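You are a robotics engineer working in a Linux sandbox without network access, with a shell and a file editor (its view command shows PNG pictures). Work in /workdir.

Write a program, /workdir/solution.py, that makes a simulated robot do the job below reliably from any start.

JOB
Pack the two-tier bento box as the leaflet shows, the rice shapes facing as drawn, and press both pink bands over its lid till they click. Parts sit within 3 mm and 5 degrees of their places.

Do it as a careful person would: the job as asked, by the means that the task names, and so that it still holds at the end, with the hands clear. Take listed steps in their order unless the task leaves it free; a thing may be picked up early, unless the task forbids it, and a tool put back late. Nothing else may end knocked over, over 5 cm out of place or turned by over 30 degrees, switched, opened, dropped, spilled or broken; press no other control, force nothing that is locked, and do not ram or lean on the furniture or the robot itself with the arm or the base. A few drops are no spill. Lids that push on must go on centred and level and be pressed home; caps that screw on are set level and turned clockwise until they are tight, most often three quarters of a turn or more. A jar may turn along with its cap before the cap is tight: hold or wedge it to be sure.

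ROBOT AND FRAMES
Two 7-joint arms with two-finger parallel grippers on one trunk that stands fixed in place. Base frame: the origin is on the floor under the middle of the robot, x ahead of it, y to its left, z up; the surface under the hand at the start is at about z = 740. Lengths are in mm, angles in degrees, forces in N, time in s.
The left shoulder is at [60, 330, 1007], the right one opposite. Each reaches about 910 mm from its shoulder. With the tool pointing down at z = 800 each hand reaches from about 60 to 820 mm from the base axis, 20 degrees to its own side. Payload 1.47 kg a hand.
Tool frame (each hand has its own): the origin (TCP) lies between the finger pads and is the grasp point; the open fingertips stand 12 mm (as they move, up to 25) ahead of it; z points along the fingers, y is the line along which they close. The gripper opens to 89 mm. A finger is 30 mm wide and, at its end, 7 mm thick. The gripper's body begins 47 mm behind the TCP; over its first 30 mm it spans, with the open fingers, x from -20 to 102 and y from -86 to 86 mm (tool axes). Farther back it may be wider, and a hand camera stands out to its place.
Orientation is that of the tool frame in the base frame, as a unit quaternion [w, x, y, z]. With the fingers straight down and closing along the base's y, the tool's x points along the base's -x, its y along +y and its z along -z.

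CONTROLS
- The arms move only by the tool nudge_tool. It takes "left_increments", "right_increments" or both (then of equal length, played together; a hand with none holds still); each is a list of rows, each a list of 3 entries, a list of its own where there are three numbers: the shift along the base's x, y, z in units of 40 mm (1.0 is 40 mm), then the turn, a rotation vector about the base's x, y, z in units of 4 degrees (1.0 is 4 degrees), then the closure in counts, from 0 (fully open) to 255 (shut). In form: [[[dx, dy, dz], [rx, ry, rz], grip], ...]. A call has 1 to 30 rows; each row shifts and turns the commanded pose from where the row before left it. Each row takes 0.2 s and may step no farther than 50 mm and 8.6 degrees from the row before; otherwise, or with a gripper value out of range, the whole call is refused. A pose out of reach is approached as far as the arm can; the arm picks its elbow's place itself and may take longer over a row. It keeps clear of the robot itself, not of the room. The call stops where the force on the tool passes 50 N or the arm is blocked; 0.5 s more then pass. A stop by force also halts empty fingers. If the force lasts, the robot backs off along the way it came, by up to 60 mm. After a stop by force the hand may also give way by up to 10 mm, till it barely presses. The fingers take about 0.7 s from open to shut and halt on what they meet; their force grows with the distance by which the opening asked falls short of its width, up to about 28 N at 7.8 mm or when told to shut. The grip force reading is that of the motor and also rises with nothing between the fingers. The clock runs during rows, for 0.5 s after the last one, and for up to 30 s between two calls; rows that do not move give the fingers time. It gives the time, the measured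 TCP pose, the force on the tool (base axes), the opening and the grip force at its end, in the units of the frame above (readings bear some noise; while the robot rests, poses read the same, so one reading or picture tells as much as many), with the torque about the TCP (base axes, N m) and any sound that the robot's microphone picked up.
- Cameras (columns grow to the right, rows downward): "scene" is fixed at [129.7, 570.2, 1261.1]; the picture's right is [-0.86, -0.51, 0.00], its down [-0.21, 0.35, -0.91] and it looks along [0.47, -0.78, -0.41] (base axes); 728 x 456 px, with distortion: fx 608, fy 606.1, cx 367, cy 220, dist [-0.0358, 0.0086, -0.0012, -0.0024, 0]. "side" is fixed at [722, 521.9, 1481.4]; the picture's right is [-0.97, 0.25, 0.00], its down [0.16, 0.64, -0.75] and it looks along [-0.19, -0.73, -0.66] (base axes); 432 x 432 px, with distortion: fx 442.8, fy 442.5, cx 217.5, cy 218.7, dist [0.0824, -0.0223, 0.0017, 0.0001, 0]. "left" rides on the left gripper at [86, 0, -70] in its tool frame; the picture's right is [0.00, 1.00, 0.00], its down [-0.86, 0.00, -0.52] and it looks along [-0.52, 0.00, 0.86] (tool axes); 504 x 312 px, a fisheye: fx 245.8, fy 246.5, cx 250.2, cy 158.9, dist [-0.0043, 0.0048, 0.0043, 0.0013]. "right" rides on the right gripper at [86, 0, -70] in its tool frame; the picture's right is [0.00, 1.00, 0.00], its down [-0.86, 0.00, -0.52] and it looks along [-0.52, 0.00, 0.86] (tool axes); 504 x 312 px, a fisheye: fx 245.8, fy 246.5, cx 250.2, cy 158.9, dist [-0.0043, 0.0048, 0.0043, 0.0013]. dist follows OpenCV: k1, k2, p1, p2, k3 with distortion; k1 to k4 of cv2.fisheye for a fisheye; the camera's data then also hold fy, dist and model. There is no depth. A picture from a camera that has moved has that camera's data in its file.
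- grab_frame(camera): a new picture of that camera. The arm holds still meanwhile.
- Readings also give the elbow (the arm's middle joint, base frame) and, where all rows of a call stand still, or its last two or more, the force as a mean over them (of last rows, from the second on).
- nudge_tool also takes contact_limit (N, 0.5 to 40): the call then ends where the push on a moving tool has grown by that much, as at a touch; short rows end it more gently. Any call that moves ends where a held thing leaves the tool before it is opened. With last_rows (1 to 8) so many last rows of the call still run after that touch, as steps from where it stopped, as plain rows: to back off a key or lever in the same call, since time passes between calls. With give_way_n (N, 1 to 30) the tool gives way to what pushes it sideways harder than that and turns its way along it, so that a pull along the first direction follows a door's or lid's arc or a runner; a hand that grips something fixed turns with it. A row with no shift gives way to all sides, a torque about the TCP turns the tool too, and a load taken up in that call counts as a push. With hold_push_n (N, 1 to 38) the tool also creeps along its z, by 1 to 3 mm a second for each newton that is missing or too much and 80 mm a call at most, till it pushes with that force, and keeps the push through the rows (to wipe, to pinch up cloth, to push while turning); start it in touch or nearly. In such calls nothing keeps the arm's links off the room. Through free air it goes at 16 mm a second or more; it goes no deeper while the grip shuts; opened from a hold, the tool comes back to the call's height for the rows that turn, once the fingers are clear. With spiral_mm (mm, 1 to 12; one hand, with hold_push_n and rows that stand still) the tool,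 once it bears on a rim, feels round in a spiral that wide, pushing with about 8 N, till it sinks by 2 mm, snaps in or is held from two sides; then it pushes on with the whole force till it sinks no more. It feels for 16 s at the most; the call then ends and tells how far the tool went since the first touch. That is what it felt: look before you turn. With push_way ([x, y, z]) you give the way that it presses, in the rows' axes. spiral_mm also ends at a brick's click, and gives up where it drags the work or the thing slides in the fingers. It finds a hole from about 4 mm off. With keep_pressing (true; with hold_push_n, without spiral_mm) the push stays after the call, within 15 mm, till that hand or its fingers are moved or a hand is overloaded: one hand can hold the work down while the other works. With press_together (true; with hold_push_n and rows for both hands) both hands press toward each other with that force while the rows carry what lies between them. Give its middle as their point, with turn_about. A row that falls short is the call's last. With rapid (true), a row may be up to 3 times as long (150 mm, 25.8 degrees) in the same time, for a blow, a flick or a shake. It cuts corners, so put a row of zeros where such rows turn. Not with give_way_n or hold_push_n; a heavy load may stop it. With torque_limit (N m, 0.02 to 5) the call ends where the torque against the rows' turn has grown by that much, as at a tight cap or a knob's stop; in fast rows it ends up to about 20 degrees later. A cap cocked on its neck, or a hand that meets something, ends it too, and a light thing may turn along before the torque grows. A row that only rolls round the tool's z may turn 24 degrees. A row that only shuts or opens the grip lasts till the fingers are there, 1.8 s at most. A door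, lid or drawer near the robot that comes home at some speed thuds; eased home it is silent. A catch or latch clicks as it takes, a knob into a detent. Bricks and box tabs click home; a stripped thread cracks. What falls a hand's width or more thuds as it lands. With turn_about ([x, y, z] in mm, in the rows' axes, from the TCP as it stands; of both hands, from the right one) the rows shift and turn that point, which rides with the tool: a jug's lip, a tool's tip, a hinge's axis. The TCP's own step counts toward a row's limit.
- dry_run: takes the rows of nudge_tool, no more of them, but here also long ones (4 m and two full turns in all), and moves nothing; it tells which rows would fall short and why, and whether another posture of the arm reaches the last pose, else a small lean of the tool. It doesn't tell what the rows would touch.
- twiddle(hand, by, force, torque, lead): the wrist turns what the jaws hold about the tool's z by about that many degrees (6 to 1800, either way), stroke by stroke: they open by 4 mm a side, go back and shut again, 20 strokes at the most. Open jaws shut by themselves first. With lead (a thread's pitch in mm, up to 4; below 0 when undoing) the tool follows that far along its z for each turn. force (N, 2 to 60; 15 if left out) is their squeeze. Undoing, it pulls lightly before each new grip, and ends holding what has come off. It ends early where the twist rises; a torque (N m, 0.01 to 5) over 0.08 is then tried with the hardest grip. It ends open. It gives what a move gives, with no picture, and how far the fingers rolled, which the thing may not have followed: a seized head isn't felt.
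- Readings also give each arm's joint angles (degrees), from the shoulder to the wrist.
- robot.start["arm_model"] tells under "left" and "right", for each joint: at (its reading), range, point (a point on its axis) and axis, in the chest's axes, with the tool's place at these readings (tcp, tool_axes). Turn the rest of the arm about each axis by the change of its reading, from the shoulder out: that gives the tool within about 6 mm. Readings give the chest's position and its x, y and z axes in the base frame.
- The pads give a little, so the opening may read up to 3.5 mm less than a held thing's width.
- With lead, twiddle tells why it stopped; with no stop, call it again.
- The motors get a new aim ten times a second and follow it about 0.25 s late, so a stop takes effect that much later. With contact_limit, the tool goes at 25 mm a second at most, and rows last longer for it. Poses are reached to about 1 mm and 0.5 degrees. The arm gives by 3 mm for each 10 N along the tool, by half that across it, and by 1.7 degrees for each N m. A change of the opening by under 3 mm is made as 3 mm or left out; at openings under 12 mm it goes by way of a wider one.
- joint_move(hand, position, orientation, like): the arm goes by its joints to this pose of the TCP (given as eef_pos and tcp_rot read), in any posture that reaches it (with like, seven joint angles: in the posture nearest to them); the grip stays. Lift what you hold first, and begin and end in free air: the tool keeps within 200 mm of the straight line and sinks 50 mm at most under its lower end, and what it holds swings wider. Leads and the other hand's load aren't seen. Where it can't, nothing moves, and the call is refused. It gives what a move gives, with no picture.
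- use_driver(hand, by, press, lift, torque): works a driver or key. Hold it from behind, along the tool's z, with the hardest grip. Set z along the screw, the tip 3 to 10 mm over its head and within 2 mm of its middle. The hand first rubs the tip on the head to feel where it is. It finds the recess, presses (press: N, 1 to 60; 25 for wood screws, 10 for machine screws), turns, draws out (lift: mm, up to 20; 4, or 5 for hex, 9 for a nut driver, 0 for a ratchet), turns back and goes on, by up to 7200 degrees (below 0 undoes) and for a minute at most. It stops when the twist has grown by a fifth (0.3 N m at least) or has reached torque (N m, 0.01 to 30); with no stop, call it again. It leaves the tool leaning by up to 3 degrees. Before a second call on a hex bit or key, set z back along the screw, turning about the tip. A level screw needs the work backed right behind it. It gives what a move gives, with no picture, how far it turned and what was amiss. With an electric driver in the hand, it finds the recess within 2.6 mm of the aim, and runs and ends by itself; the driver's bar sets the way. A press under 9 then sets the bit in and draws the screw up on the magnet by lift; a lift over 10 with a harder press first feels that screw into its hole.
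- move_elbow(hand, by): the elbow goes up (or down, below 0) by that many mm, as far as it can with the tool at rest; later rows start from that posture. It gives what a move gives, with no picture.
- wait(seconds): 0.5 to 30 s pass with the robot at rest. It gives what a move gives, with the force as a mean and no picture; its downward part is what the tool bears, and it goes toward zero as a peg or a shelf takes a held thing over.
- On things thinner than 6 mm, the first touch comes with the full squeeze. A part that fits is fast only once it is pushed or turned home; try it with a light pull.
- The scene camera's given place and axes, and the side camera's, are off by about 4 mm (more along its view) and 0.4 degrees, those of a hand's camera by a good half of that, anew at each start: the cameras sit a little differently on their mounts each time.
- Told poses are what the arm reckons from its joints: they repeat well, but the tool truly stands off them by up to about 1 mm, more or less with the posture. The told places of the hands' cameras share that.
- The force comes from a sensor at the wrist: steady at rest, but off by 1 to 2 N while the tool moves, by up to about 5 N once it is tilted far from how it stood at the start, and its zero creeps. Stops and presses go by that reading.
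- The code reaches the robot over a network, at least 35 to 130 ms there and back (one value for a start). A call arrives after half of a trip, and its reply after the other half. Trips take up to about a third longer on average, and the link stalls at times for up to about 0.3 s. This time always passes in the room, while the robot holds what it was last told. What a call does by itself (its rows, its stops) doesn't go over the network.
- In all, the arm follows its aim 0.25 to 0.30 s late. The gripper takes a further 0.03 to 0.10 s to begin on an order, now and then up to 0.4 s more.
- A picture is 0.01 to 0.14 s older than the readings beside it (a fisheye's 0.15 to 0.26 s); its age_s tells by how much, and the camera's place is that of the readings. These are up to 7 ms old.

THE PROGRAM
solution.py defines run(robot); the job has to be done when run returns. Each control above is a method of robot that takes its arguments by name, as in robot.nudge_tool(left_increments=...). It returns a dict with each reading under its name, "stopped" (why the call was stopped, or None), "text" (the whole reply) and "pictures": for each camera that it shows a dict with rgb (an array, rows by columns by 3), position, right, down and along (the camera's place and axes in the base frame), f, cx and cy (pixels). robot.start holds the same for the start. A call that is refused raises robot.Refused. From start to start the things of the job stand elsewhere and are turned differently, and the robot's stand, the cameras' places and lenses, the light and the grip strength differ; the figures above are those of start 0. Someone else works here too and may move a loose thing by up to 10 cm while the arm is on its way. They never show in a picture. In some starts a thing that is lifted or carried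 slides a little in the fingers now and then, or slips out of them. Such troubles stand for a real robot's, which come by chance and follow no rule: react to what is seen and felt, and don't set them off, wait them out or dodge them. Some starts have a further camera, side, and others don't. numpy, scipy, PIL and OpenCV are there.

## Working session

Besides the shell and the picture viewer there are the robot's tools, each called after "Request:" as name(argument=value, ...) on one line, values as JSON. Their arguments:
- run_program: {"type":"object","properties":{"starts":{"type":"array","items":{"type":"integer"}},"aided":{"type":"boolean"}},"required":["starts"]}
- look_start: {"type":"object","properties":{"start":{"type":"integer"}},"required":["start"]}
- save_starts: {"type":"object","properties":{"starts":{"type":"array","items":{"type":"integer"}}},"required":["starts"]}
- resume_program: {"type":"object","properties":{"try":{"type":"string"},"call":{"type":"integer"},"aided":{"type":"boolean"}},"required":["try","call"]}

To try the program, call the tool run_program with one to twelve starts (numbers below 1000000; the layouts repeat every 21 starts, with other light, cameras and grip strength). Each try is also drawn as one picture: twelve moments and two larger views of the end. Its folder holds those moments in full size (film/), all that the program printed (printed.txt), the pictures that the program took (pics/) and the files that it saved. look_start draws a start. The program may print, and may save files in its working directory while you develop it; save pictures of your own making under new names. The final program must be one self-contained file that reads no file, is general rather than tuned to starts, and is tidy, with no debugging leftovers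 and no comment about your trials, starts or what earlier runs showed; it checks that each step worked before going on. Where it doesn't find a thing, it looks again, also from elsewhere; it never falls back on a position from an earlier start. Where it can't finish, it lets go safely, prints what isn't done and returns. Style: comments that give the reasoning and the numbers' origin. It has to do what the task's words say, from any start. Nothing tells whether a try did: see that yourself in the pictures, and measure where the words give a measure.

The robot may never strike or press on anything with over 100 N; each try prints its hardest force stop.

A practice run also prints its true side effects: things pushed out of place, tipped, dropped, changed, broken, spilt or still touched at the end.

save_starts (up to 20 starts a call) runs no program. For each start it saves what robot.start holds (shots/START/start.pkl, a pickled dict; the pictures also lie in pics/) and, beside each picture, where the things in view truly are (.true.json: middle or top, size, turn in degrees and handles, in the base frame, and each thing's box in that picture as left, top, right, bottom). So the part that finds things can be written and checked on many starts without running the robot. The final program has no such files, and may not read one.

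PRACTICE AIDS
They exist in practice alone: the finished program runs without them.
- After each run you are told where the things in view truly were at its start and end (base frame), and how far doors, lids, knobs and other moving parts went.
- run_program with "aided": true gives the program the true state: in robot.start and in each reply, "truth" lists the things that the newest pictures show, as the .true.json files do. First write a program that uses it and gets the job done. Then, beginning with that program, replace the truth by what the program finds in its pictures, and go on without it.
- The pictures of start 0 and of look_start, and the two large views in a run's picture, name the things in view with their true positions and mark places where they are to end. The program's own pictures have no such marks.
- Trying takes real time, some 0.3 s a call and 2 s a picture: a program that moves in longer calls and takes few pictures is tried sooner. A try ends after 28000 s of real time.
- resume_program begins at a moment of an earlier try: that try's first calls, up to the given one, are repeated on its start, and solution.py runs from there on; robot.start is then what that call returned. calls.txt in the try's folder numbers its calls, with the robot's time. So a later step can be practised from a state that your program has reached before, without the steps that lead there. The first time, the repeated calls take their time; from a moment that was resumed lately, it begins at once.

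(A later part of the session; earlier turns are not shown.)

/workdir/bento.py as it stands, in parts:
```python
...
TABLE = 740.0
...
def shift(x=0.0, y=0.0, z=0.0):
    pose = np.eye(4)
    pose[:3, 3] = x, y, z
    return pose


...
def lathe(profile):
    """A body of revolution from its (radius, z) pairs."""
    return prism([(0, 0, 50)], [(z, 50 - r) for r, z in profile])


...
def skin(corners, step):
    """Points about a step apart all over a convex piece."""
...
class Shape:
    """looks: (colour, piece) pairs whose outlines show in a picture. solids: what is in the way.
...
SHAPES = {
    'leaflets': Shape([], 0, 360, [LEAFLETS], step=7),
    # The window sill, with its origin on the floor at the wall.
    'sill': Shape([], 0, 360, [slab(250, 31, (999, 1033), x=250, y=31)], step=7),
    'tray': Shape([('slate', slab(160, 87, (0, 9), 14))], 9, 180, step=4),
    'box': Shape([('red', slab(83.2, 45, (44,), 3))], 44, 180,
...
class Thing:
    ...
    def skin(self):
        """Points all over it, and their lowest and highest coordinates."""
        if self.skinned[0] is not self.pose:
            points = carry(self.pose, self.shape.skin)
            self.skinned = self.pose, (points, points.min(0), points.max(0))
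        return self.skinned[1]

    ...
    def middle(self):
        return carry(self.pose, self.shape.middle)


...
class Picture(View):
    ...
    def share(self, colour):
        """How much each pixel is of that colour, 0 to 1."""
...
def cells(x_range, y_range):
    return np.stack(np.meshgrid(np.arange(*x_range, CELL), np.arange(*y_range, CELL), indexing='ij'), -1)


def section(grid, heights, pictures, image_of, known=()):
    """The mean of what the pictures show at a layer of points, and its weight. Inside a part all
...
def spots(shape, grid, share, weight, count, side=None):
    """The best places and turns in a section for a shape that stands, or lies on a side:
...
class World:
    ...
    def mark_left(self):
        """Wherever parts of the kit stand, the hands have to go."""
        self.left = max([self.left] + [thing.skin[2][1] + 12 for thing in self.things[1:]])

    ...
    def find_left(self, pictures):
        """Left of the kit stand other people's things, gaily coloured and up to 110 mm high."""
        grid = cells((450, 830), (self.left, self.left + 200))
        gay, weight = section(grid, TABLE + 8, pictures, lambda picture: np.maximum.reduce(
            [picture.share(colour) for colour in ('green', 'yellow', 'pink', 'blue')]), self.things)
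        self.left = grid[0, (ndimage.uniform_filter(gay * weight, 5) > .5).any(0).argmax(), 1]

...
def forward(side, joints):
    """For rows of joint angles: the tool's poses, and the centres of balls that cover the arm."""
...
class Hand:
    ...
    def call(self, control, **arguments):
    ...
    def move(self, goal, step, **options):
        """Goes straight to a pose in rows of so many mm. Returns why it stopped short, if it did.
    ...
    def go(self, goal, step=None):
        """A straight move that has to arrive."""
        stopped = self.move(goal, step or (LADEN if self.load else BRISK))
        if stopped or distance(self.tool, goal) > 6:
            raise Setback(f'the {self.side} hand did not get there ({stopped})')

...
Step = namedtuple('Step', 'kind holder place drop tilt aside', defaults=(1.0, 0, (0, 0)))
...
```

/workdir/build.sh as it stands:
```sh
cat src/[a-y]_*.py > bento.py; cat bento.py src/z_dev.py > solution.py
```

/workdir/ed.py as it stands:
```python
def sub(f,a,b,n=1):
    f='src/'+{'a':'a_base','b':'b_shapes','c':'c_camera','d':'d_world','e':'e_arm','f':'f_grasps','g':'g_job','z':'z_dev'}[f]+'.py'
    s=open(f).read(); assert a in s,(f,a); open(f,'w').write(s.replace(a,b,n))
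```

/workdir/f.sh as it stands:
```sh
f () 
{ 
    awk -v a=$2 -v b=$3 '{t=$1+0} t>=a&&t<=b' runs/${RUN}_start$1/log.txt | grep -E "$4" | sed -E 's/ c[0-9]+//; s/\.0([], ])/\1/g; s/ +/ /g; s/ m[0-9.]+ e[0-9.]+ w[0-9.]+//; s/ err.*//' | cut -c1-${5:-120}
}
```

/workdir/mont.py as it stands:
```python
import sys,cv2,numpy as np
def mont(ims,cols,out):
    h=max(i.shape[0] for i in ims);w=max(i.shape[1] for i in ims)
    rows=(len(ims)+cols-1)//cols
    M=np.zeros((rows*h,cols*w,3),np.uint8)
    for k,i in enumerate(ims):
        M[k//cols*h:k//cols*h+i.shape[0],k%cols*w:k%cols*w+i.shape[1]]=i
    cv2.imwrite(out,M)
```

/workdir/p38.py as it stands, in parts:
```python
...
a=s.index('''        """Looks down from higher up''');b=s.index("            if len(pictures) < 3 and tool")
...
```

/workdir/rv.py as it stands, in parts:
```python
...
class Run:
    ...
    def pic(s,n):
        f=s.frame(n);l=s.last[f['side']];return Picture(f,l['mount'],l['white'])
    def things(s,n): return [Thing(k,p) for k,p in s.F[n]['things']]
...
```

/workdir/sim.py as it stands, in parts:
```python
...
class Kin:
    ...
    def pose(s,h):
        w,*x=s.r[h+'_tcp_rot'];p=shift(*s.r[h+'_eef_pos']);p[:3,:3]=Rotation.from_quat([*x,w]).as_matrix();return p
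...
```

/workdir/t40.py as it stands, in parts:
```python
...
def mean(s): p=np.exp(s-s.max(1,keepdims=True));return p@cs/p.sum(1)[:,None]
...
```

View /workdir/v/a.png

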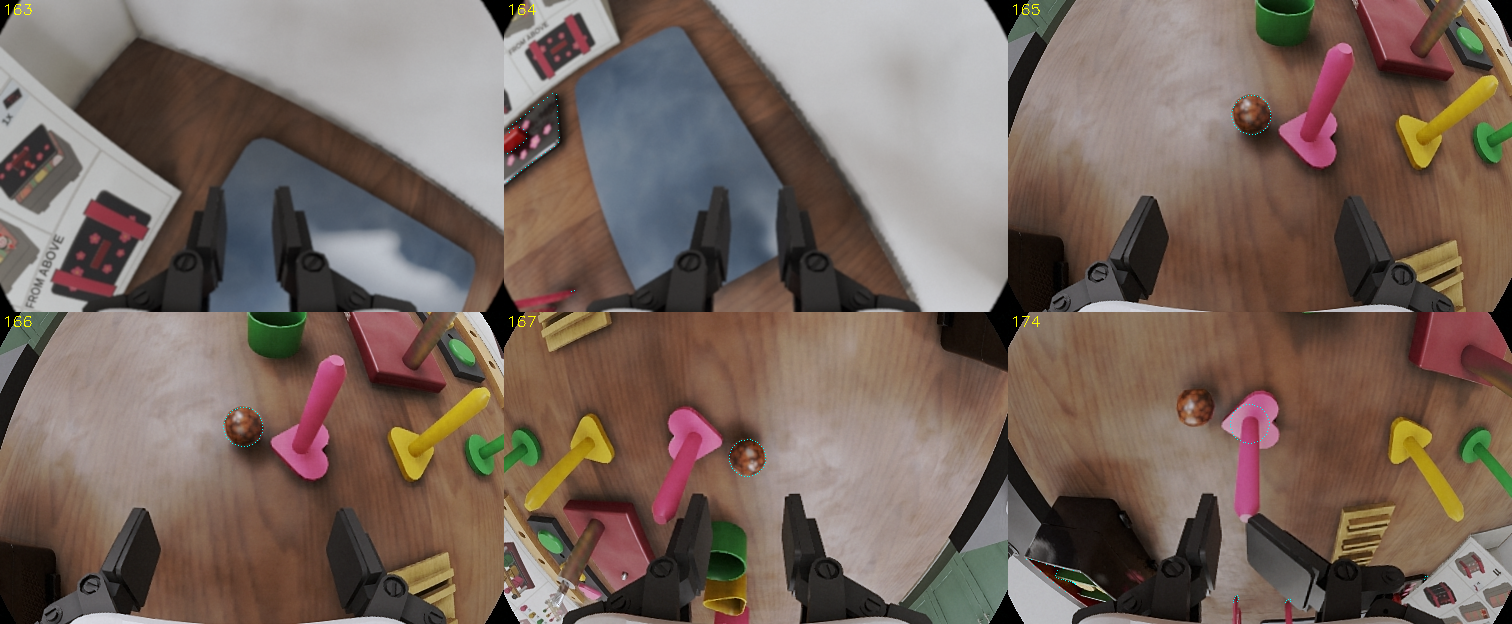

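```bash
cd /workdir && RUN=063; . ./f.sh; f 125 1380 1540 "." 230; f 125 0 1540 "RESULT (meat|cup)|LIFT|release" 150 | sed -n 8,40p; OMP_NUM_THREADS=1 python rv.py 063_125 1 3 147 148 149
```

```text
1385s p136 stack 343,-39.8,779 y-89.4 t0 | true [342, -41, 804] y-90 t0
1385s p136 load 47.9 27.7 | true [306, -41, 867] y-90 t0
1390s p136 .. nudge_tool stopped in row 4 (right hand): touch [([336.7, -38.8, 870.6], [0.1, 0.2, 0.8])]
1390s p136 release 342.9,-38.6,823.9 y90.7 t0.2 [0.1 0.2 0.8] 27.5
1392s p136 weak 58 58 0.1
1397s p137 stack 342.5,-38.3,824 y-88.8 t0 | true [341, -39, 843] y-89 t0
1397s p137 RESULT lid [0. 0.] -0,-0,0 y-0 t0 true [-1. -1.] y1 t0 z824.0
1397s p137 == band (-55.3, 0, -74)
1409s p139 locate band 543.6,-104,740 y106.4 t0 m0.67 
1409s p139 take right 543.6,-104,860 y-163.6 t0 [40 22 0 28]
1416s p140 hover 544.1,-104.1,739.8 y106.5 t0 
1419s p140 grip 22 27.8 [-0.5 0. 0.7]
1422s p140 load 22 27.8 
1432s p141 stack 342.1,-38.7,824 y-90.3 t0 | true [341, -39, 843] y-89 t0
1432s p141 load 22 28.1 
1442s p141 .. nudge_tool stopped in row 1 (right hand): touch [([342.1, 16.7, 868.7], [-0.4, -0.2, 0.9])]
1446s p141 .. nudge_tool snap [([342.1, 16, 867.3], [-1.3, -3.4, 15.8])]
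1447s p141 PRESS True [ 0.3 0.1 -0.3][-1. -1. 9.] [ 0. -0.7 -1.4][-1. -3. 16.] [ 0. -0.7 -1.4][-1. -3. 16.]
1447s p141 release 342.7,17.2,747.9 y89.8 t0.6 [-0.1 0.1 -1.9] 27.7
1449s p141 weak 28 28.1 0.1
1455s p142 stack 342,-38.9,824 y-90.3 t0 | true [341, -39, 843] y-90 t0
1455s p142 RESULT band [0.1 0.3] 0.1,0,0 y0.3 t0 
1455s p142 == band (55.3, 0, -74)
1465s p144 locate band 541,-160.4,740 y90.1 t0 m0.67 
1465s p144 take right 541,-160.4,860 y-179.9 t0 [40 22 0 28]
1475s p145 hover 541.4,-160.2,739.7 y90.1 t0 
1477s p145 grip 22 28.4 [-0.5 -0.2 0.7]
1480s p145 load 22 28.1 
1489s p146 stack 341.9,-39,824 y-90.1 t0 | true [341, -39, 843] y-90 t0
1489s p146 load 22 27.8 
1499s p146 .. nudge_tool stopped in row 1 (right hand): touch [([341.2, -94.3, 869], [-0.4, 0, 0.5])]
1512s p146 .. nudge_tool snap [([340.6, -95.2, 867], [-1.2, -1, -2.9])]
1512s p146 PRESS True [ 0.3 0.2 -0.1][-2. -0. 10.] [ 0.5 0. -0.3][-2. -1. 18.] [ 1.1 0.3 -1.3][ 3. 1. 21.] [ 0.7 0.8 -1.8][ 4. 1. 28.] [ 0.3 0.6 -2.1][ 4. 3. 36.] [ 0.3 0.5 -3.7][ 4. 4. 42.] [ 0.3 0.5 -3.7][ 4. 4. 42.]
1512s p146 release 341.7,-95.7,746.9 y89.7 t0.3 [-1.2 -1. -2.9] 27.1
1514s p146 weak 28 28.1 0.0
1520s p147 stack 340.1,-37.2,824 y-89.4 t0 | true [339, -39, 843] y-89 t0
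1527s p148 stack 339.1,-36.9,824 y-89.4 t0 | true [339, -39, 843] y-89 t0
1532s p149 stack 339.1,-38.8,824 y-89.1 t0 | true [339, -39, 843] y-89 t0
1532s p149 RESULT band [3. 0.3] 3,0,-0 y-0.3 t0 
523s p52 release 340.1,-96.5,745.1 y-89.8 t0.2 [-0.6 0.3 0. ] 2.9
588s p59 release 339.7,-40.5,779.2 y89.9 t0.2 [ 0. -0.2 0.2] 25.7
637s p64 release 340,-13.7,788.9 y89.8 t0.1 [ 0.2 -0.3 1. ] 26.0
688s p69 release 340.3,-70.4,789 y89.9 t0.1 [-0.5 0.4 3.3] 25.8
752s p74 release 362.1,15.7,790.3 y-105 t0.2 [-0.6 -0.2 0.1] 0.0
761s p75 RESULT cup [0.9 0. ] -0.9,-0.2,0 y0 t0 true [0. 0.6] y86 t0 z789.0
818s p79 release 317.8,15.7,789.9 y-134.8 t0.2 [-0.7 -0.5 0. ] 0.0
826s p80 RESULT cup [0.6 0. ] -0,-0.6,0 y-0 t0 true [ 0.9 -0.3] y53 t0 z789.0
829s p81 RESULT cup [0.7 0. ] -0.7,-0.1,0 y0 t0 true [0. 0.5] y86 t0 z789.0
867s p85 release 361.4,14.8,794.3 y74.9 t0.3 [0. 0.2 0.3] 1.9
889s p87 RESULT meatball [1.5 0. ] 1.3,-0.8,0 y-0 t0 mo0.31 true [ 1.6 -1.9] y195 t0 z793.0
889s p87 RESULT cup [0.7 0. ] 0.6,-0.2,0 y-0 t0 true [-0.1 -0.8] y86 t0 z789.0
891s p88 RESULT cup [0.5 0. ] 0.4,-0.2,0 y-0 t0 true [ 0.1 -0.7] y53 t0 z789.0
944s p92 release 320,16.5,794.2 y44.9 t0.1 [-0.1 0.3 -0.1] 2.7
951s p93 RESULT cup [0.5 0. ] 0.5,0.1,-0 y-0 t0 true [0.9 0.8] y53 t0 z789.0
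994s p97 release 362.4,-40.5,796.1 y15.1 t0.2 [0. 0.4 0.1] 1.4
1065s p102 release 319.4,-40.8,796 y15.1 t0.1 [-0.1 0.3 0.1] 1.5
1111s p106 release 399.9,-240,740.8 y-90 t0.2 [-0.2 0.2 0.2] 1.4
1149s p110 release 318.2,-96.9,795.4 y-120 t20 [-0.4 -0.2 0. ] 2.0
1236s p118 release 399.9,-239.6,741.9 y-89.8 t0.1 [-0.5 -0.4 0.4] 18.2
1274s p122 release 361.7,-96.5,795 y-90.3 t12.7 [-0.4 0.1 0.5] 18.6
1310s p126 RESULT meatball [1.7 0. ] 1.2,-1.2,0 y-0 t0 mo0.26 true [ 0.9 -1. ] y195 t0 z793.0
1310s p126 RESULT cup [0.4 0. ] 0.4,0,0 y-0 t0 true [-0.8 -0.1] y86 t0 z789.0
1315s p127 RESULT cup [1. 0.] 0.7,-0.7,0 y-0 t0 true [-0.1 -1.1] y53 t0 z789.0
1390s p136 release 342.9,-38.6,823.9 y90.7 t0.2 [0.1 0.2 0.8] 27.5
1447s p141 release 342.7,17.2,747.9 y89.8 t0.6 [-0.1 0.1 -1.9] 27.7
1512s p146 release 341.7,-95.7,746.9 y89.7 t0.3 [-1.2 -1. -2.9] 27.1
```

View /workdir/v/a.png

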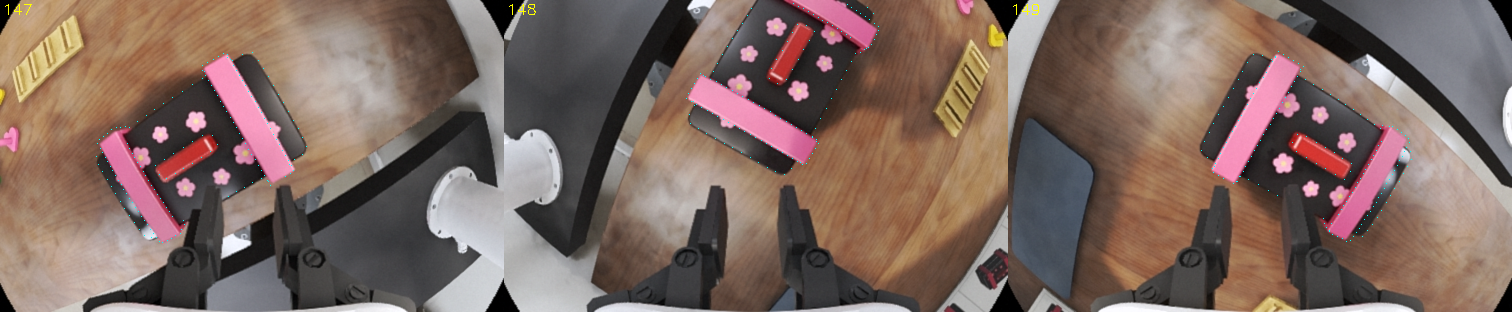

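```bash
cd /workdir && for d in runs/06[23]_start*; do grep -E "PRESS|release" $d/log.txt | grep -A1 PRESS | grep -v "^--" | sed -E 's/.*PRESS (True|False).*(\[[^]]*\]\[[^]]*\])$/\1 \2/; s/.*release [^ ]+ [^ ]+ [^ ]+ / /' | tr '\n' ' ' | sed -E 's/ +/ /g'; echo; done
```

```text
True [-0.6 -1.2 -1.3][-4. -3. 18.] [-1. -1.7 0.8] 27.8 True [ 0.3 0.3 -4. ][-5. 3. 41.] [-1.1 0.1 -4.2] 28.0 
True [-0.3 0.5 -1.3][-2. -2. 23.] [-0.8 0.7 -1.6] 27.5 True [ 0.3 -1. -1.4][-2. -3. 18.] [ 0.3 -2. -1.4] 27.8 
True [-0.3 -0.1 -1.6][-3. -3. 26.] [-0.2 -0.1 -4.4] 27.8 True [ 0.3 -0.7 -1.5][-2. -5. 22.] [-0.1 -0.6 -2.1] 28.4 
True [ 0.3 -0.1 -1.3][ 0. 1. 13.] [ 0.4 1. -2.6] 27.5 True [ 0.6 -0.6 -1.3][-1. -4. 22.] [ 0.5 0.3 -2.3] 27.6 
True [-0.2 0.4 -1.6][-3. -1. 26.] [-0.8 0.9 -1.4] 28.3 True [ 0.2 -0.9 -1.2][-2. -2. 17.] [-0.3 -0.6 -1.1] 28.1 
True [-0.3 0.8 -1.8][-2. -2. 25.] [-0.1 0.9 -3.3] 28.0 True [-0.7 -0.3 -1.3][-1. -2. 12.] [ 1.1 0.4 -0.8] 27.8 
True [-0.2 0.6 -1.5][-1. 0. 18.] [-0.4 0.8 -1.5] 27.3 True [-0.2 -0.3 -1.1][-1. -2. 23.] [ 0.7 0.3 -1.9] 28.3 
True [ 0.1 -0.7 -1.6][-1. -2. 15.] [ 0.2 1. -1.8] 27.5 True [ 0.3 -0.8 -1.1][-2. -1. 14.] [ 0.5 -1. -1.4] 27.4 
True [-0.2 -1. -1.2][-3. -3. 23.] [-0.6 -0.8 -2.9] 27.6 True [ 0. -1.2 -1.3][-4. -3. 16.] [-1.6 -1.2 -2.3] 27.3 
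True [-0.7 1. -1.4][-2. 1. 18.] [-0.7 1.8 -1.9] 27.5 True [ 0.2 0.2 -3.7][-7. 7. 42.] [-1.2 0.3 -2.9] 28.3 
True [-0.4 -0.6 -1.5][-5. -6. 29.] [-1.9 -1.9 -1. ] 27.6 True [-0.2 -1.1 -1.2][-5. -6. 24.] [-0.5 -0.9 -1.8] 28.0 
True [-0.3 0.1 -1.4][-1. -0. 26.] [ 0.3 0.8 -4.1] 27.9 True [ 0.2 -0.2 -1.6][-5. -3. 29.] [ 0.7 1.1 -3.2] 27.9 
True [ 0.4 -1.3 -1.3][-1. -3. 19.] [ 1.1 -0.4 -2.2] 27.5 True [-0.3 -1. -1. ][-1. -2. 14.] [ 0. -2.2 1.8] 28.0 
True [-0.2 -0.6 -1. ][-2. -3. 20.] [-1.1 -0.9 -0.8] 28.3 True [-0.3 -0.8 -1.3][-3. -4. 21.] [-0.8 -2.1 -0.3] 28.1 

True [-0.4 0.7 -1.5][-2. -1. 21.] [-0.5 0.8 -0.7] 28.3 True [-0.7 -1.1 -1.6][-3. -4. 29.] [ 0.7 0.6 -1.4] 28.3 
True [ 0. -0.7 -1.4][-1. -3. 16.] [-0.1 0.1 -1.9] 27.7 True [ 0.3 0.5 -3.7][ 4. 4. 42.] [-1.2 -1. -2.9] 27.1 
True [-0.1 -0.6 -1.6][-2. -4. 22.] [ 0.1 -0.3 -2.5] 27.3 True [ 0.4 -0.7 -1.6][-1. -3. 20.] [ 0.6 -1.2 -2.1] 27.7 
True [ 0. 0.2 -1.5][-1. -3. 25.] [-0.1 0.1 -0.7] 28.3 True [-0.1 -0.6 -1.3][-2. -4. 19.] [ 0.5 -1.6 -0.1] 27.6 
True [-0.1 -0.6 -1.4][-3. -5. 17.] [-0.4 -1. 0. ] 27.8 True [ 0.2 -0.9 -1.7][-0. -3. 19.] [ 0.5 -1.5 -2.1] 28.0 
True [-0.2 0.5 -1.3][-0. 0. 21.] [-0.6 0.7 -1.4] 27.9 True [ 0.3 -0.9 -1.4][-2. -3. 21.] [ 0.1 -1.2 -1.4] 28.2 
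True [-0.2 -0.9 -1.4][-1. -5. 15.] [ 1. -1.9 -2.6] 28.3 True [ 0. -1.6 -1.6][-2. -6. 23.] [ 0.5 -3.1 -1.2] 28.5 
True [ 0. -0.2 -1.4][ 0. -1. 14.] [ 0.3 0.1 -2.4] 27.4 True [ 0.1 -0.9 -1.9][-2. -2. 23.] [ 0.4 -0.6 -3. ] 28.0 
True [ 0. -0.8 -1.3][-1. -0. 18.] [-0.1 0.6 -2.4] 28.3 True [ 0.1 0.3 -4.1][ 2. 1. 45.] [ 0. -0.1 -4.5] 28.0 
```

```bash
cd /workdir && cat rv.py; cat ed.py; cat mkres.py
```

```text
# rv.py: pictures of a run of the real program
import sys,glob,pickle,cv2,numpy as np
from bento import *
from mont import mont
from off import draw,kind_of
np.set_printoptions(precision=1,suppress=True,linewidth=200)
class Run:
    def __init__(s,name):
        s.d=glob.glob(f'runs/{name}*')[0] if '_' not in name else f"runs/{name.split('_')[0]}_start{name.split('_')[1]}"
        s.F={f['n']:f for f in pickle.load(open(s.d+'/frames.pkl','rb'))}
        s.files=[f for f in sorted(glob.glob(s.d+'/pics/*.png'),key=lambda f:int(f.split('/')[-1].split('_')[0])) if '/000_' not in f]
        s.last={}
        for f in s.F.values(): s.last[f['side']]=f
    def frame(s,n): return dict(s.F[n],rgb=cv2.imread(s.files[n-1])[:,:,::-1].copy())
    def pic(s,n):
        f=s.frame(n);l=s.last[f['side']];return Picture(f,l['mount'],l['white'])
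    def things(s,n): return [Thing(k,p) for k,p in s.F[n]['things']]
    def truth(s,n):
        out=[]
        for t in s.F[n]['truth'] or []:
            k=kind_of(t['name'])
            if k is None: continue
            sh=SHAPES[k];th=Thing(k,shift(*t['centre'])@turn(z=t['yaw'])@shift(0,-4.1*(k=='triangle'),-sh.height/2));th.t=t;out.append(th)
        return out
def zoom(p,things,c,r=60,k=3,others=None,g=.8):
    M=np.array([[k,0,-(c[0]-r)*k],[0,k,-(c[1]-r)*k]],float)
    im=cv2.warpAffine(np.clip(p.rgb,0,255).astype(np.uint8)[:,:,::-1].copy(),M,(int(2*r*k),int(2*r*k)),flags=cv2.INTER_CUBIC)
    im=(255*(im/255.)**g).astype(np.uint8)
    for t in things:
        for _,pts,n in visible_outline(t,t.pose,p,[o for o in (others or things) if o is not t and o.kind not in('leaflets','tray')]):
            for u in p.pixels(pts)@M[:,:2].T+M[:,2]: cv2.circle(im,tuple(np.round(u).astype(int)),1,(255,255,0),-1)
    return im
class Fake:
    class Refused(Exception): pass
    def __init__(s,st): s.start=pickle.load(open(f'shots/{st}/start.pkl','rb'))
def job_at(R,n):
    j=Job(Fake(0));F=R.F[n];W=j.world;W.things=R.things(n);W.wall=F['wall'];W.left=F['left'];W.floor=TABLE;W.sill.pose=shift(y=W.wall)
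    for h in j.hands:
        if h.side==F['side']: h.joints=F['joints'];h.tool=h.aim=F['tool'];h.opening=F['opening'];j.hand=h
        h.mount=R.last[h.side]['mount']
    o=j.hand.other;o.joints=o.posture(REST[o.side])[0];o.tool=o.aim=REST[o.side];o.settle()
    return j
if __name__=='__main__':
    R=Run(sys.argv[1]);ims=[]
    k=float(sys.argv[2])
    for n in map(int,sys.argv[4:]):
        p=R.pic(n);im=draw(p,[t for t in R.things(n) if t.kind not in('leaflets','tray')],k if k>1 else 1)
        cv2.putText(im,str(n),(2,14),0,.5,(0,255,255),1);ims.append(im if k>=1 else cv2.resize(im,None,fx=k,fy=k,interpolation=cv2.INTER_AREA))
    mont(ims,int(sys.argv[3]),'v/a.png')
def sub(f,a,b,n=1):
    f='src/'+{'a':'a_base','b':'b_shapes','c':'c_camera','d':'d_world','e':'e_arm','f':'f_grasps','g':'g_job','z':'z_dev'}[f]+'.py'
    s=open(f).read(); assert a in s,(f,a); open(f,'w').write(s.replace(a,b,n))
# mkres.py RUN_START pic nsteps body.py -> solution.py that restores the job at that picture and runs body(job)
import sys,pickle,numpy as np
run,st=sys.argv[1].split('_');n=int(sys.argv[2]);k=int(sys.argv[3])
Fs=pickle.load(open(f'runs/{run}_start{st}/frames.pkl','rb'));F=[f for f in Fs if f['n']==n][0];last={f['side']:f for f in Fs}
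D=dict(things=[(a,p.tolist()) for a,p in F['things']],wall=float(F['wall']),left=float(F['left']),mount={s:f['mount'].tolist() for s,f in last.items()},white={s:f['white'].tolist() for s,f in last.items()},side=F['side'],k=k,lens={s:{a:np.array(f[a]).tolist() for a in('f','fy','cx','cy','dist')} for s,f in last.items()})
open('solution.py','w').write(open('bento.py').read()+open('src/z_dev.py').read()+f'''
_D={D!r}
'''+open(sys.argv[4]).read()+'''
def _run(robot):
    robot.start=dict(robot.wait(seconds=.5),pictures={s:dict(l,rgb=np.zeros((312,504,3))) for s,l in _D['lens'].items()})
    j=Job(robot);W=j.world;W.things=[Thing(a,np.array(p)) for a,p in _D['things']];W.wall,W.left,W.floor=_D['wall'],_D['left'],TABLE;W.sill.pose=shift(y=W.wall)
    for h in j.hands:
        h.mount,h.white=np.array(_D['mount'][h.side]),np.array(_D['white'][h.side]);c,w=zip(*COUNTS);h.grip=round(np.interp(h.opening,w,c))
        if h.side==_D['side']: j.hand=h
    j.stack=W.of('box')
    for s in STEPS[:_D['k']]:
        t=min((t for t in j.loose() if t.kind==s.kind),key=lambda t:distance(t.pose,j.place_of(s)));p=t.pose;j.note_packed(s,t);t.pose=p
    body(j)
''')
```

```bash
cd /workdir && cp -r src src_063 && cat > t50.py <<'E'
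from rv import *
ims=[]
names=[d.split('/')[1].replace('start','') for d in sorted(glob.glob('runs/06[123]_start*')) if 'start123' not in d]
for nm in names:
    R=Run(nm);P=[R.pic(n) for n in range(1,13)];T=R.things(13)
    left=max(t.skin[2][1]+12 for t in T[1:])
    grid=cells((380,830),(left,left+200))
    gay,weight=section(grid,TABLE+8,P,lambda p:np.maximum.reduce([p.share(c) for c in('green','yellow','pink','blue')]),T)
    taken=ndimage.uniform_filter(gay*weight,5)>.5
    lab,n=ndimage.label(taken)
    out=[(grid[lab==i].mean(0).round(),(lab==i).sum()) for i in range(1,n+1)]
    print(nm,int(nm.split('_')[1])%21,round(left),R.F[13]['left'].round(),' '.join(f'{int(c[0])},{int(c[1])}:{k}' for c,k in out))
    rgb=np.dstack([section(grid,TABLE+8,P,lambda p:p.rgb[...,i].copy(),T)[0] for i in(2,1,0)]).clip(0,255).astype(np.uint8)
    e=taken^ndimage.binary_erosion(taken);rgb[e]=255,255,0
    ims.append(cv2.resize(rgb.transpose(1,0,2)[::-1],None,fx=1.1,fy=1.1))
mont(ims,6,'v/a.png')
E
OMP_NUM_THREADS=1 python t50.py
```

```text
061_100 16 196 244.0 519,374:378 542,275:484 644,361:1024 630,271:205 668,302:1 725,269:421 725,322:27 767,391:49
061_101 17 238 244.0 524,397:808 542,276:468 650,382:1465 624,280:104 677,313:3 684,320:9 725,270:388 724,319:27 767,413:429
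061_102 18 230 244.0 524,394:817 542,276:491 611,355:94 630,271:225 640,342:61 675,310:113 674,343:9 726,275:463 769,409:474 827,333:8
061_103 19 207 244.0 521,383:532 541,276:458 608,359:53 623,279:133 676,312:189 723,269:392 722,317:27 765,398:172
061_104 20 229 244.0 525,394:770 542,276:489 649,380:1418 624,279:113 680,314:140 725,269:387 724,321:16 768,409:388
061_105 0 127 145.0 529,292:772 538,168:356 627,173:213 673,312:260 725,169:403 770,308:386
061_106 1 205 243.0 519,380:458 542,275:468 644,367:1148 628,272:187 667,300:13 725,269:412 724,318:41 767,396:166
061_108 3 217 243.0 524,388:682 539,272:461 570,323:11 640,353:577 626,274:190 684,317:177 723,274:486 765,402:291
061_109 4 218 243.0 521,388:626 540,275:491 644,375:1187 624,279:106 672,310:104 724,274:442 767,403:302
061_110 5 212 244.0 524,384:602 542,275:459 640,375:822 625,279:97 683,315:137 682,357:113 726,275:426 768,401:195
061_95 11 188 194.0 526,338:493 538,218:367 624,217:300 609,297:4 647,352:822 681,311:66 725,222:465 768,361:459
061_99 15 188 194.0 526,344:851 539,219:383 570,258:1 650,336:1963 626,224:150 621,201:4 725,223:441 769,362:446
062_111 6 207 243.0 522,382:550 543,280:570 645,367:1222 625,278:142 639,255:4 682,317:121 725,269:420 724,322:20 766,397:168
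062_112 7 217 243.0 514,383:238 541,281:514 639,367:917 626,277:128 661,404:102 669,314:78 683,335:47 725,269:427 767,403:285
062_113 8 171 243.0 520,363:173 542,276:488 646,355:676 624,278:114 682,315:117 725,274:483
062_114 9 208 244.0 523,383:562 542,276:465 637,372:528 625,279:117 682,313:178 684,366:30 726,269:398 725,317:34 768,399:174
062_115 10 237 243.0 522,368:159 513,426:31 541,279:460 646,385:1228 625,278:108 667,314:190 725,275:449 768,412:460
062_116 11 188 194.0 527,344:849 542,223:440 626,218:293 610,295:7 620,344:264 658,338:35 673,373:218 724,222:457 769,361:488
062_117 12 231 243.0 525,394:854 538,269:422 567,318:3 642,355:803 628,272:182 679,312:171 675,423:114 725,275:466 768,409:461
062_118 13 234 244.0 512,412:83 523,367:156 542,280:476 649,383:1481 627,277:116 671,315:166 726,276:447 770,411:424
062_119 14 112 144.0 527,283:552 539,170:410 628,172:251 651,272:1138 725,170:406 767,301:222
062_120 15 188 196.0 528,345:849 542,223:411 610,295:9 625,224:165 615,357:38 622,201:4 725,224:460 770,363:452
062_128 2 130 144.0 528,292:709 537,169:324 556,198:1 623,173:205 639,254:187 662,312:519 638,292:31 683,257:82 724,170:405 767,309:397
062_131 5 212 244.0 523,385:581 543,276:483 642,357:706 630,272:255 660,388:87 681,314:162 681,409:8 725,270:409 724,320:32 768,400:239
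063_121 16 196 244.0 521,376:418 542,276:538 645,363:1113 626,276:151 682,315:159 725,269:419 724,321:19 766,391:57
063_122 17 237 243.0 526,397:864 543,277:500 650,382:1200 624,279:117 678,314:88 725,274:444 767,412:435
063_124 19 206 244.0 524,383:566 543,276:475 642,370:781 625,278:135 684,314:188 725,268:399 724,321:13 768,397:167
063_125 20 229 246.0 523,392:718 542,276:482 649,377:1462 628,271:197 667,300:3 725,274:453 767,409:384
063_126 0 128 144.0 527,292:680 539,170:420 628,170:367 648,283:1348 651,269:20 724,170:408 767,308:398
063_127 1 205 243.0 523,381:521 544,279:525 643,369:1011 625,279:121 684,317:114 726,275:459 767,397:133
063_129 3 218 244.0 524,388:685 541,274:485 648,371:1457 627,272:209 679,314:108 724,269:431 724,323:10 767,403:299
063_130 4 218 243.0 523,387:698 541,276:500 645,376:1101 625,278:117 678,312:181 724,274:441 766,403:294
063_132 6 207 245.0 523,385:566 542,278:487 619,363:173 623,280:127 682,315:199 725,274:443 767,399:176
063_133 7 217 243.0 524,386:670 541,275:486 635,361:642 626,277:132 675,312:130 668,398:216 724,276:490 767,403:277
063_134 8 172 246.0 521,364:124 542,277:465 644,357:507 625,280:125 681,315:169 726,270:393 724,318:39
```

View /workdir/v/a.png

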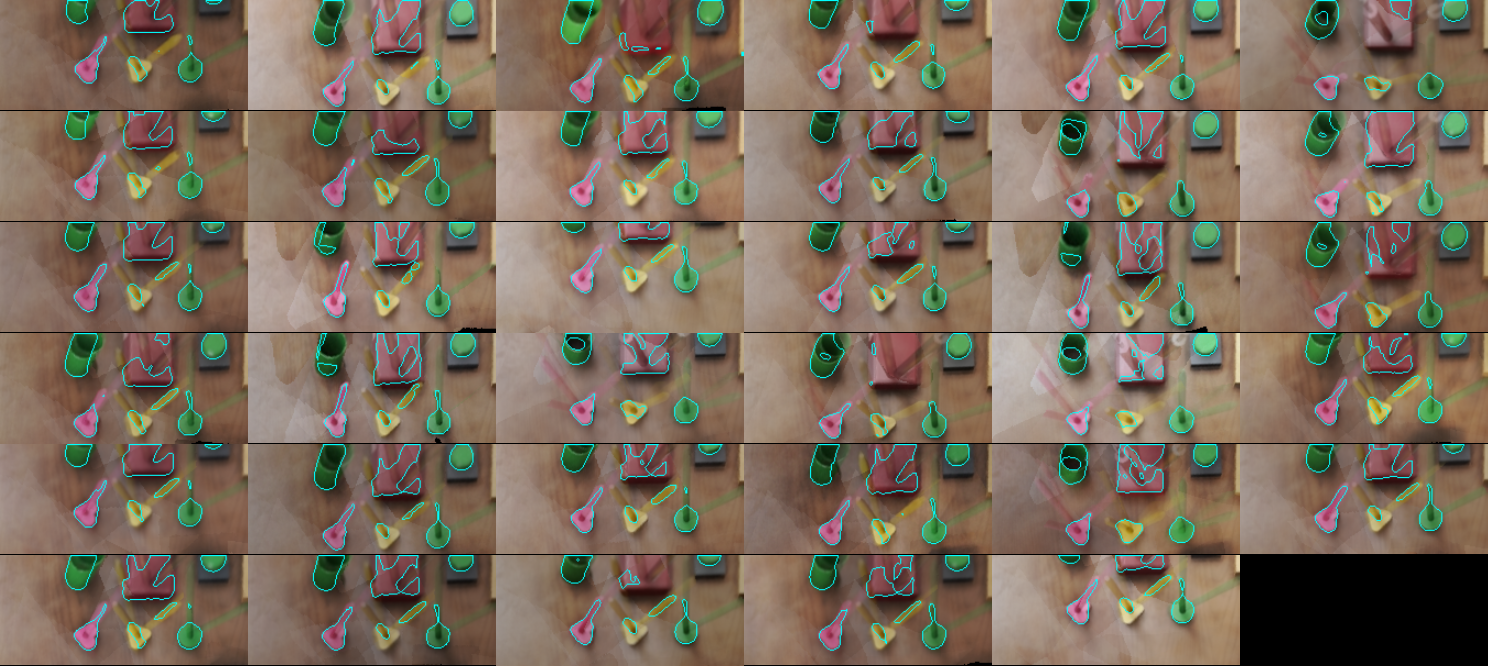

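```bash
cd /workdir && cat > p45.py <<'E'
from ed import sub
sub('b',"""    'tray': Shape(""","""    # The nearest of other people's things: a flat foot with a handle in its middle.
    'plunger': Shape([('pink', lathe([(19, 0), (19, 10)]))], 8, 0,
                     [lathe([(23, 0), (23, 10)]), lathe([(9, 10), (9, 112)])], step=3),
    'tray': Shape(""")
sub('d',"""Thing('sill', shift(y=self.wall))
""","""Thing('sill', shift(y=self.wall))
        self.plungers = []
""")
sub('d',"""        # The nearest of the other people's things have a low foot, and their handle in its middle.
""","""        # The plungers' handles stand 14 mm back from their feet.
""")
sub('d',"for thing in self.things + [self.sill]:","for thing in self.things + self.plungers + [self.sill]:")
sub('d',"""gaily coloured and up to 110 mm high.\"\"\"
""","""gaily coloured and up to 110 mm high. The
        hands keep out of there, unless a part rolls in among the plungers.\"\"\"
""")
sub('d',""".any(0).argmax(), 1]
""",""".any(0).argmax(), 1]
        self.plungers = [Thing('plunger', shift(x, y, TABLE))
                         for _, x, y, _ in spots(SHAPES['plunger'], grid, gay, weight, 8)]
""")
sub('e',"for thing in self.world.things[1:]:","for thing in self.world.things[1:] + self.world.plungers:")
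sub('e',"""        self.move(start, 5)
        return self.clicked""","""        # A band sinks by 1.4 mm as it catches; from where it was the hand would lift the box.
        self.move(shift(z=-1.4 * self.clicked) @ start, 5)
        return self.clicked""")
sub('f',"Step('band', 'lid', (-55.3, 0, -74), 0), Step('band', 'lid', (55.3, 0, -74), 0),","Step('band', 'lid', (-56, 0, -74), 0), Step('band', 'lid', (56, 0, -74), 0),")
sub('g',"""        right.go(shift(y=max(-300 - right.tool[1, 3], 0)) @ right.aim)
""","""        # The right hand may start close to the wall, and its elbow low over the trunk.
        right.go(shift(y=max(-300 - right.tool[1, 3], 0)) @ right.aim)
        if (elbow := forward('right', right.joints)[1][0, 0, 2]) < 1200:
            right.call('move_elbow', hand='right', by=1230 - elbow)
""")
E
python p45.py && sh build.sh && cat > t51.py <<'E'
from rv import *
names=[d.split('/')[1].replace('start','') for d in sorted(glob.glob('runs/06[123]_start*')) if 'start123' not in d]
for nm in names:
    R=Run(nm);P=[R.pic(n) for n in range(1,13)];W=World();W.things=R.things(13);W.mark_left();W.find_left(P)
    print(nm,round(W.left),' '.join(f'{t.pose[0,3]:.0f},{t.pose[1,3]-W.left:.0f}' for t in sorted(W.plungers,key=lambda t:(t.pose[1,3]-W.left>45,t.pose[0,3]))))
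E
OMP_NUM_THREADS=1 python t51.py
```

```text
061_100 244 538,24 628,24 726,24 520,130 624,108 646,106 672,108 770,150
061_101 244 538,24 626,28 726,26 518,130 528,174 624,114 672,176 768,168
061_102 244 538,24 628,26 726,26 518,128 618,110 674,60 686,82 768,164
061_103 245 536,22 624,28 722,24 516,132 558,68 612,114 682,70 764,160
061_104 245 538,22 626,26 724,24 518,128 624,114 672,168 682,114 768,164
061_105 145 538,22 626,24 724,24 518,130 534,172 548,162 674,164 770,162
061_106 243 538,24 628,24 724,24 518,130 616,138 624,110 680,112 766,160
061_108 243 536,24 626,28 724,24 518,130 622,110 670,110 680,64 766,162
061_109 244 536,22 624,28 724,24 516,130 622,114 670,160 678,114 766,162
061_110 244 538,24 626,26 726,26 520,130 624,118 670,156 684,68 768,164
061_95 194 538,24 624,24 726,24 522,128 530,176 622,150 670,180 768,166
061_99 194 538,24 626,24 726,24 518,130 530,174 674,174 678,108 768,168
062_111 243 536,24 626,28 724,26 518,132 560,72 624,112 676,112 766,162
062_112 243 538,24 626,26 726,24 520,130 550,82 626,110 680,106 768,164
062_113 243 536,22 626,28 724,24 520,128 558,68 622,112 676,114 684,66
062_114 244 538,24 624,28 726,24 518,130 560,68 622,114 684,68 768,162
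062_115 243 538,22 626,26 726,26 522,130 546,80 626,114 672,176 768,168
062_116 194 538,24 626,24 724,24 520,128 528,174 620,156 674,176 768,166
062_117 243 536,24 626,26 724,24 518,128 622,108 646,104 672,108 768,166
062_118 244 540,24 628,26 726,26 524,128 626,112 672,174 682,108 770,168
062_119 144 538,22 626,24 724,24 524,124 640,108 670,160 684,108 768,162
062_120 196 538,22 626,22 726,24 520,128 530,174 548,168 622,156 768,166
062_128 144 536,22 624,26 724,24 526,124 530,172 670,168 684,110 766,166
062_131 244 538,24 628,26 724,24 518,130 622,112 676,112 680,62 768,160
063_121 244 536,24 626,26 724,24 520,130 560,72 622,112 676,112 768,150
063_122 243 538,24 626,28 724,26 520,130 530,176 624,116 672,176 768,168
063_124 244 538,24 626,26 724,24 518,130 616,138 620,114 686,68 768,160
063_125 245 538,22 628,24 724,24 518,128 624,110 672,166 682,112 768,164
063_126 144 538,24 626,24 724,24 524,124 536,170 670,168 676,112 768,164
063_127 243 538,24 626,28 726,24 520,132 560,72 622,114 680,116 768,160
063_129 244 538,24 628,26 724,24 518,130 622,110 668,162 682,112 766,162
063_130 244 536,22 624,26 724,24 518,128 624,116 670,160 680,116 766,162
063_132 245 536,24 624,28 724,24 518,132 558,70 618,120 684,70 766,162
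063_133 243 538,24 626,28 724,26 520,130 620,114 670,158 674,62 768,164
063_134 246 538,22 626,28 726,24 520,124 560,68 624,110 676,116 684,66
```

Request:
save_starts(starts=[320,321,322,323,324,325,326,327,328,329,330,331,332,333,334,335,336,337,338,339])

```text
shots/320: start.pkl, pics/000_scene.true.json, pics/000_right.true.json, pics/000_left.true.json, pics/000_side.true.json
shots/321: start.pkl, pics/000_scene.true.json, pics/000_right.true.json, pics/000_left.true.json, pics/000_side.true.json
shots/322: start.pkl, pics/000_scene.true.json, pics/000_right.true.json, pics/000_left.true.json, pics/000_side.true.json
shots/323: start.pkl, pics/000_scene.true.json, pics/000_right.true.json, pics/000_left.true.json, pics/000_side.true.json
shots/324: start.pkl, pics/000_scene.true.json, pics/000_right.true.json, pics/000_left.true.json, pics/000_side.true.json
shots/325: start.pkl, pics/000_scene.true.json, pics/000_right.true.json, pics/000_left.true.json, pics/000_side.true.json
shots/326: start.pkl, pics/000_scene.true.json, pics/000_right.true.json, pics/000_left.true.json, pics/000_side.true.json
shots/327: start.pkl, pics/000_scene.true.json, pics/000_right.true.json, pics/000_left.true.json, pics/000_side.true.json
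shots/328: start.pkl, pics/000_scene.true.json, pics/000_right.true.json, pics/000_left.true.json, pics/000_side.true.json
shots/329: start.pkl, pics/000_scene.true.json, pics/000_right.true.json, pics/000_left.true.json, pics/000_side.true.json
shots/330: start.pkl, pics/000_scene.true.json, pics/000_right.true.json, pics/000_left.true.json, pics/000_side.true.json
shots/331: start.pkl, pics/000_scene.true.json, pics/000_right.true.json, pics/000_left.true.json, pics/000_side.true.json
shots/332: start.pkl, pics/000_scene.true.json, pics/000_right.true.json, pics/000_left.true.json, pics/000_side.true.json
shots/333: start.pkl, pics/000_scene.true.json, pics/000_right.true.json, pics/000_left.true.json, pics/000_side.true.json
shots/334: start.pkl, pics/000_scene.true.json, pics/000_right.true.json, pics/000_left.true.json, pics/000_side.true.json
shots/335: start.pkl, pics/000_scene.true.json, pics/000_right.true.json, pics/000_left.true.json, pics/000_side.true.json
shots/336: start.pkl, pics/000_scene.true.json, pics/000_right.true.json, pics/000_left.true.json, pics/000_side.true.json
shots/337: start.pkl, pics/000_scene.true.json, pics/000_right.true.json, pics/000_left.true.json, pics/000_side.true.json
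shots/338: start.pkl, pics/000_scene.true.json, pics/000_right.true.json, pics/000_left.true.json, pics/000_side.true.json
shots/339: start.pkl, pics/000_scene.true.json, pics/000_right.true.json, pics/000_left.true.json, pics/000_side.true.json
```

Request:
save_starts(starts=[340,341,342,343,344,345,346,347,348,349,350,351,352,353,354,355,356,357,358,359])

```text
shots/340: start.pkl, pics/000_scene.true.json, pics/000_right.true.json, pics/000_left.true.json, pics/000_side.true.json
shots/341: start.pkl, pics/000_scene.true.json, pics/000_right.true.json, pics/000_left.true.json, pics/000_side.true.json
shots/342: start.pkl, pics/000_scene.true.json, pics/000_right.true.json, pics/000_left.true.json, pics/000_side.true.json
shots/343: start.pkl, pics/000_scene.true.json, pics/000_right.true.json, pics/000_left.true.json, pics/000_side.true.json
shots/344: start.pkl, pics/000_scene.true.json, pics/000_right.true.json, pics/000_left.true.json, pics/000_side.true.json
shots/345: start.pkl, pics/000_scene.true.json, pics/000_right.true.json, pics/000_left.true.json, pics/000_side.true.json
shots/346: start.pkl, pics/000_scene.true.json, pics/000_right.true.json, pics/000_left.true.json, pics/000_side.true.json
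shots/347: start.pkl, pics/000_scene.true.json, pics/000_right.true.json, pics/000_left.true.json, pics/000_side.true.json
shots/348: start.pkl, pics/000_scene.true.json, pics/000_right.true.json, pics/000_left.true.json, pics/000_side.true.json
shots/349: start.pkl, pics/000_scene.true.json, pics/000_right.true.json, pics/000_left.true.json, pics/000_side.true.json
shots/350: start.pkl, pics/000_scene.true.json, pics/000_right.true.json, pics/000_left.true.json, pics/000_side.true.json
shots/351: start.pkl, pics/000_scene.true.json, pics/000_right.true.json, pics/000_left.true.json, pics/000_side.true.json
shots/352: start.pkl, pics/000_scene.true.json, pics/000_right.true.json, pics/000_left.true.json, pics/000_side.true.json
shots/353: start.pkl, pics/000_scene.true.json, pics/000_right.true.json, pics/000_left.true.json, pics/000_side.true.json
shots/354: start.pkl, pics/000_scene.true.json, pics/000_right.true.json, pics/000_left.true.json, pics/000_side.true.json
shots/355: start.pkl, pics/000_scene.true.json, pics/000_right.true.json, pics/000_left.true.json, pics/000_side.true.json
shots/356: start.pkl, pics/000_scene.true.json, pics/000_right.true.json, pics/000_left.true.json, pics/000_side.true.json
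shots/357: start.pkl, pics/000_scene.true.json, pics/000_right.true.json, pics/000_left.true.json, pics/000_side.true.json
shots/358: start.pkl, pics/000_scene.true.json, pics/000_right.true.json, pics/000_left.true.json, pics/000_side.true.json
shots/359: start.pkl, pics/000_scene.true.json, pics/000_right.true.json, pics/000_left.true.json, pics/000_side.true.json
```

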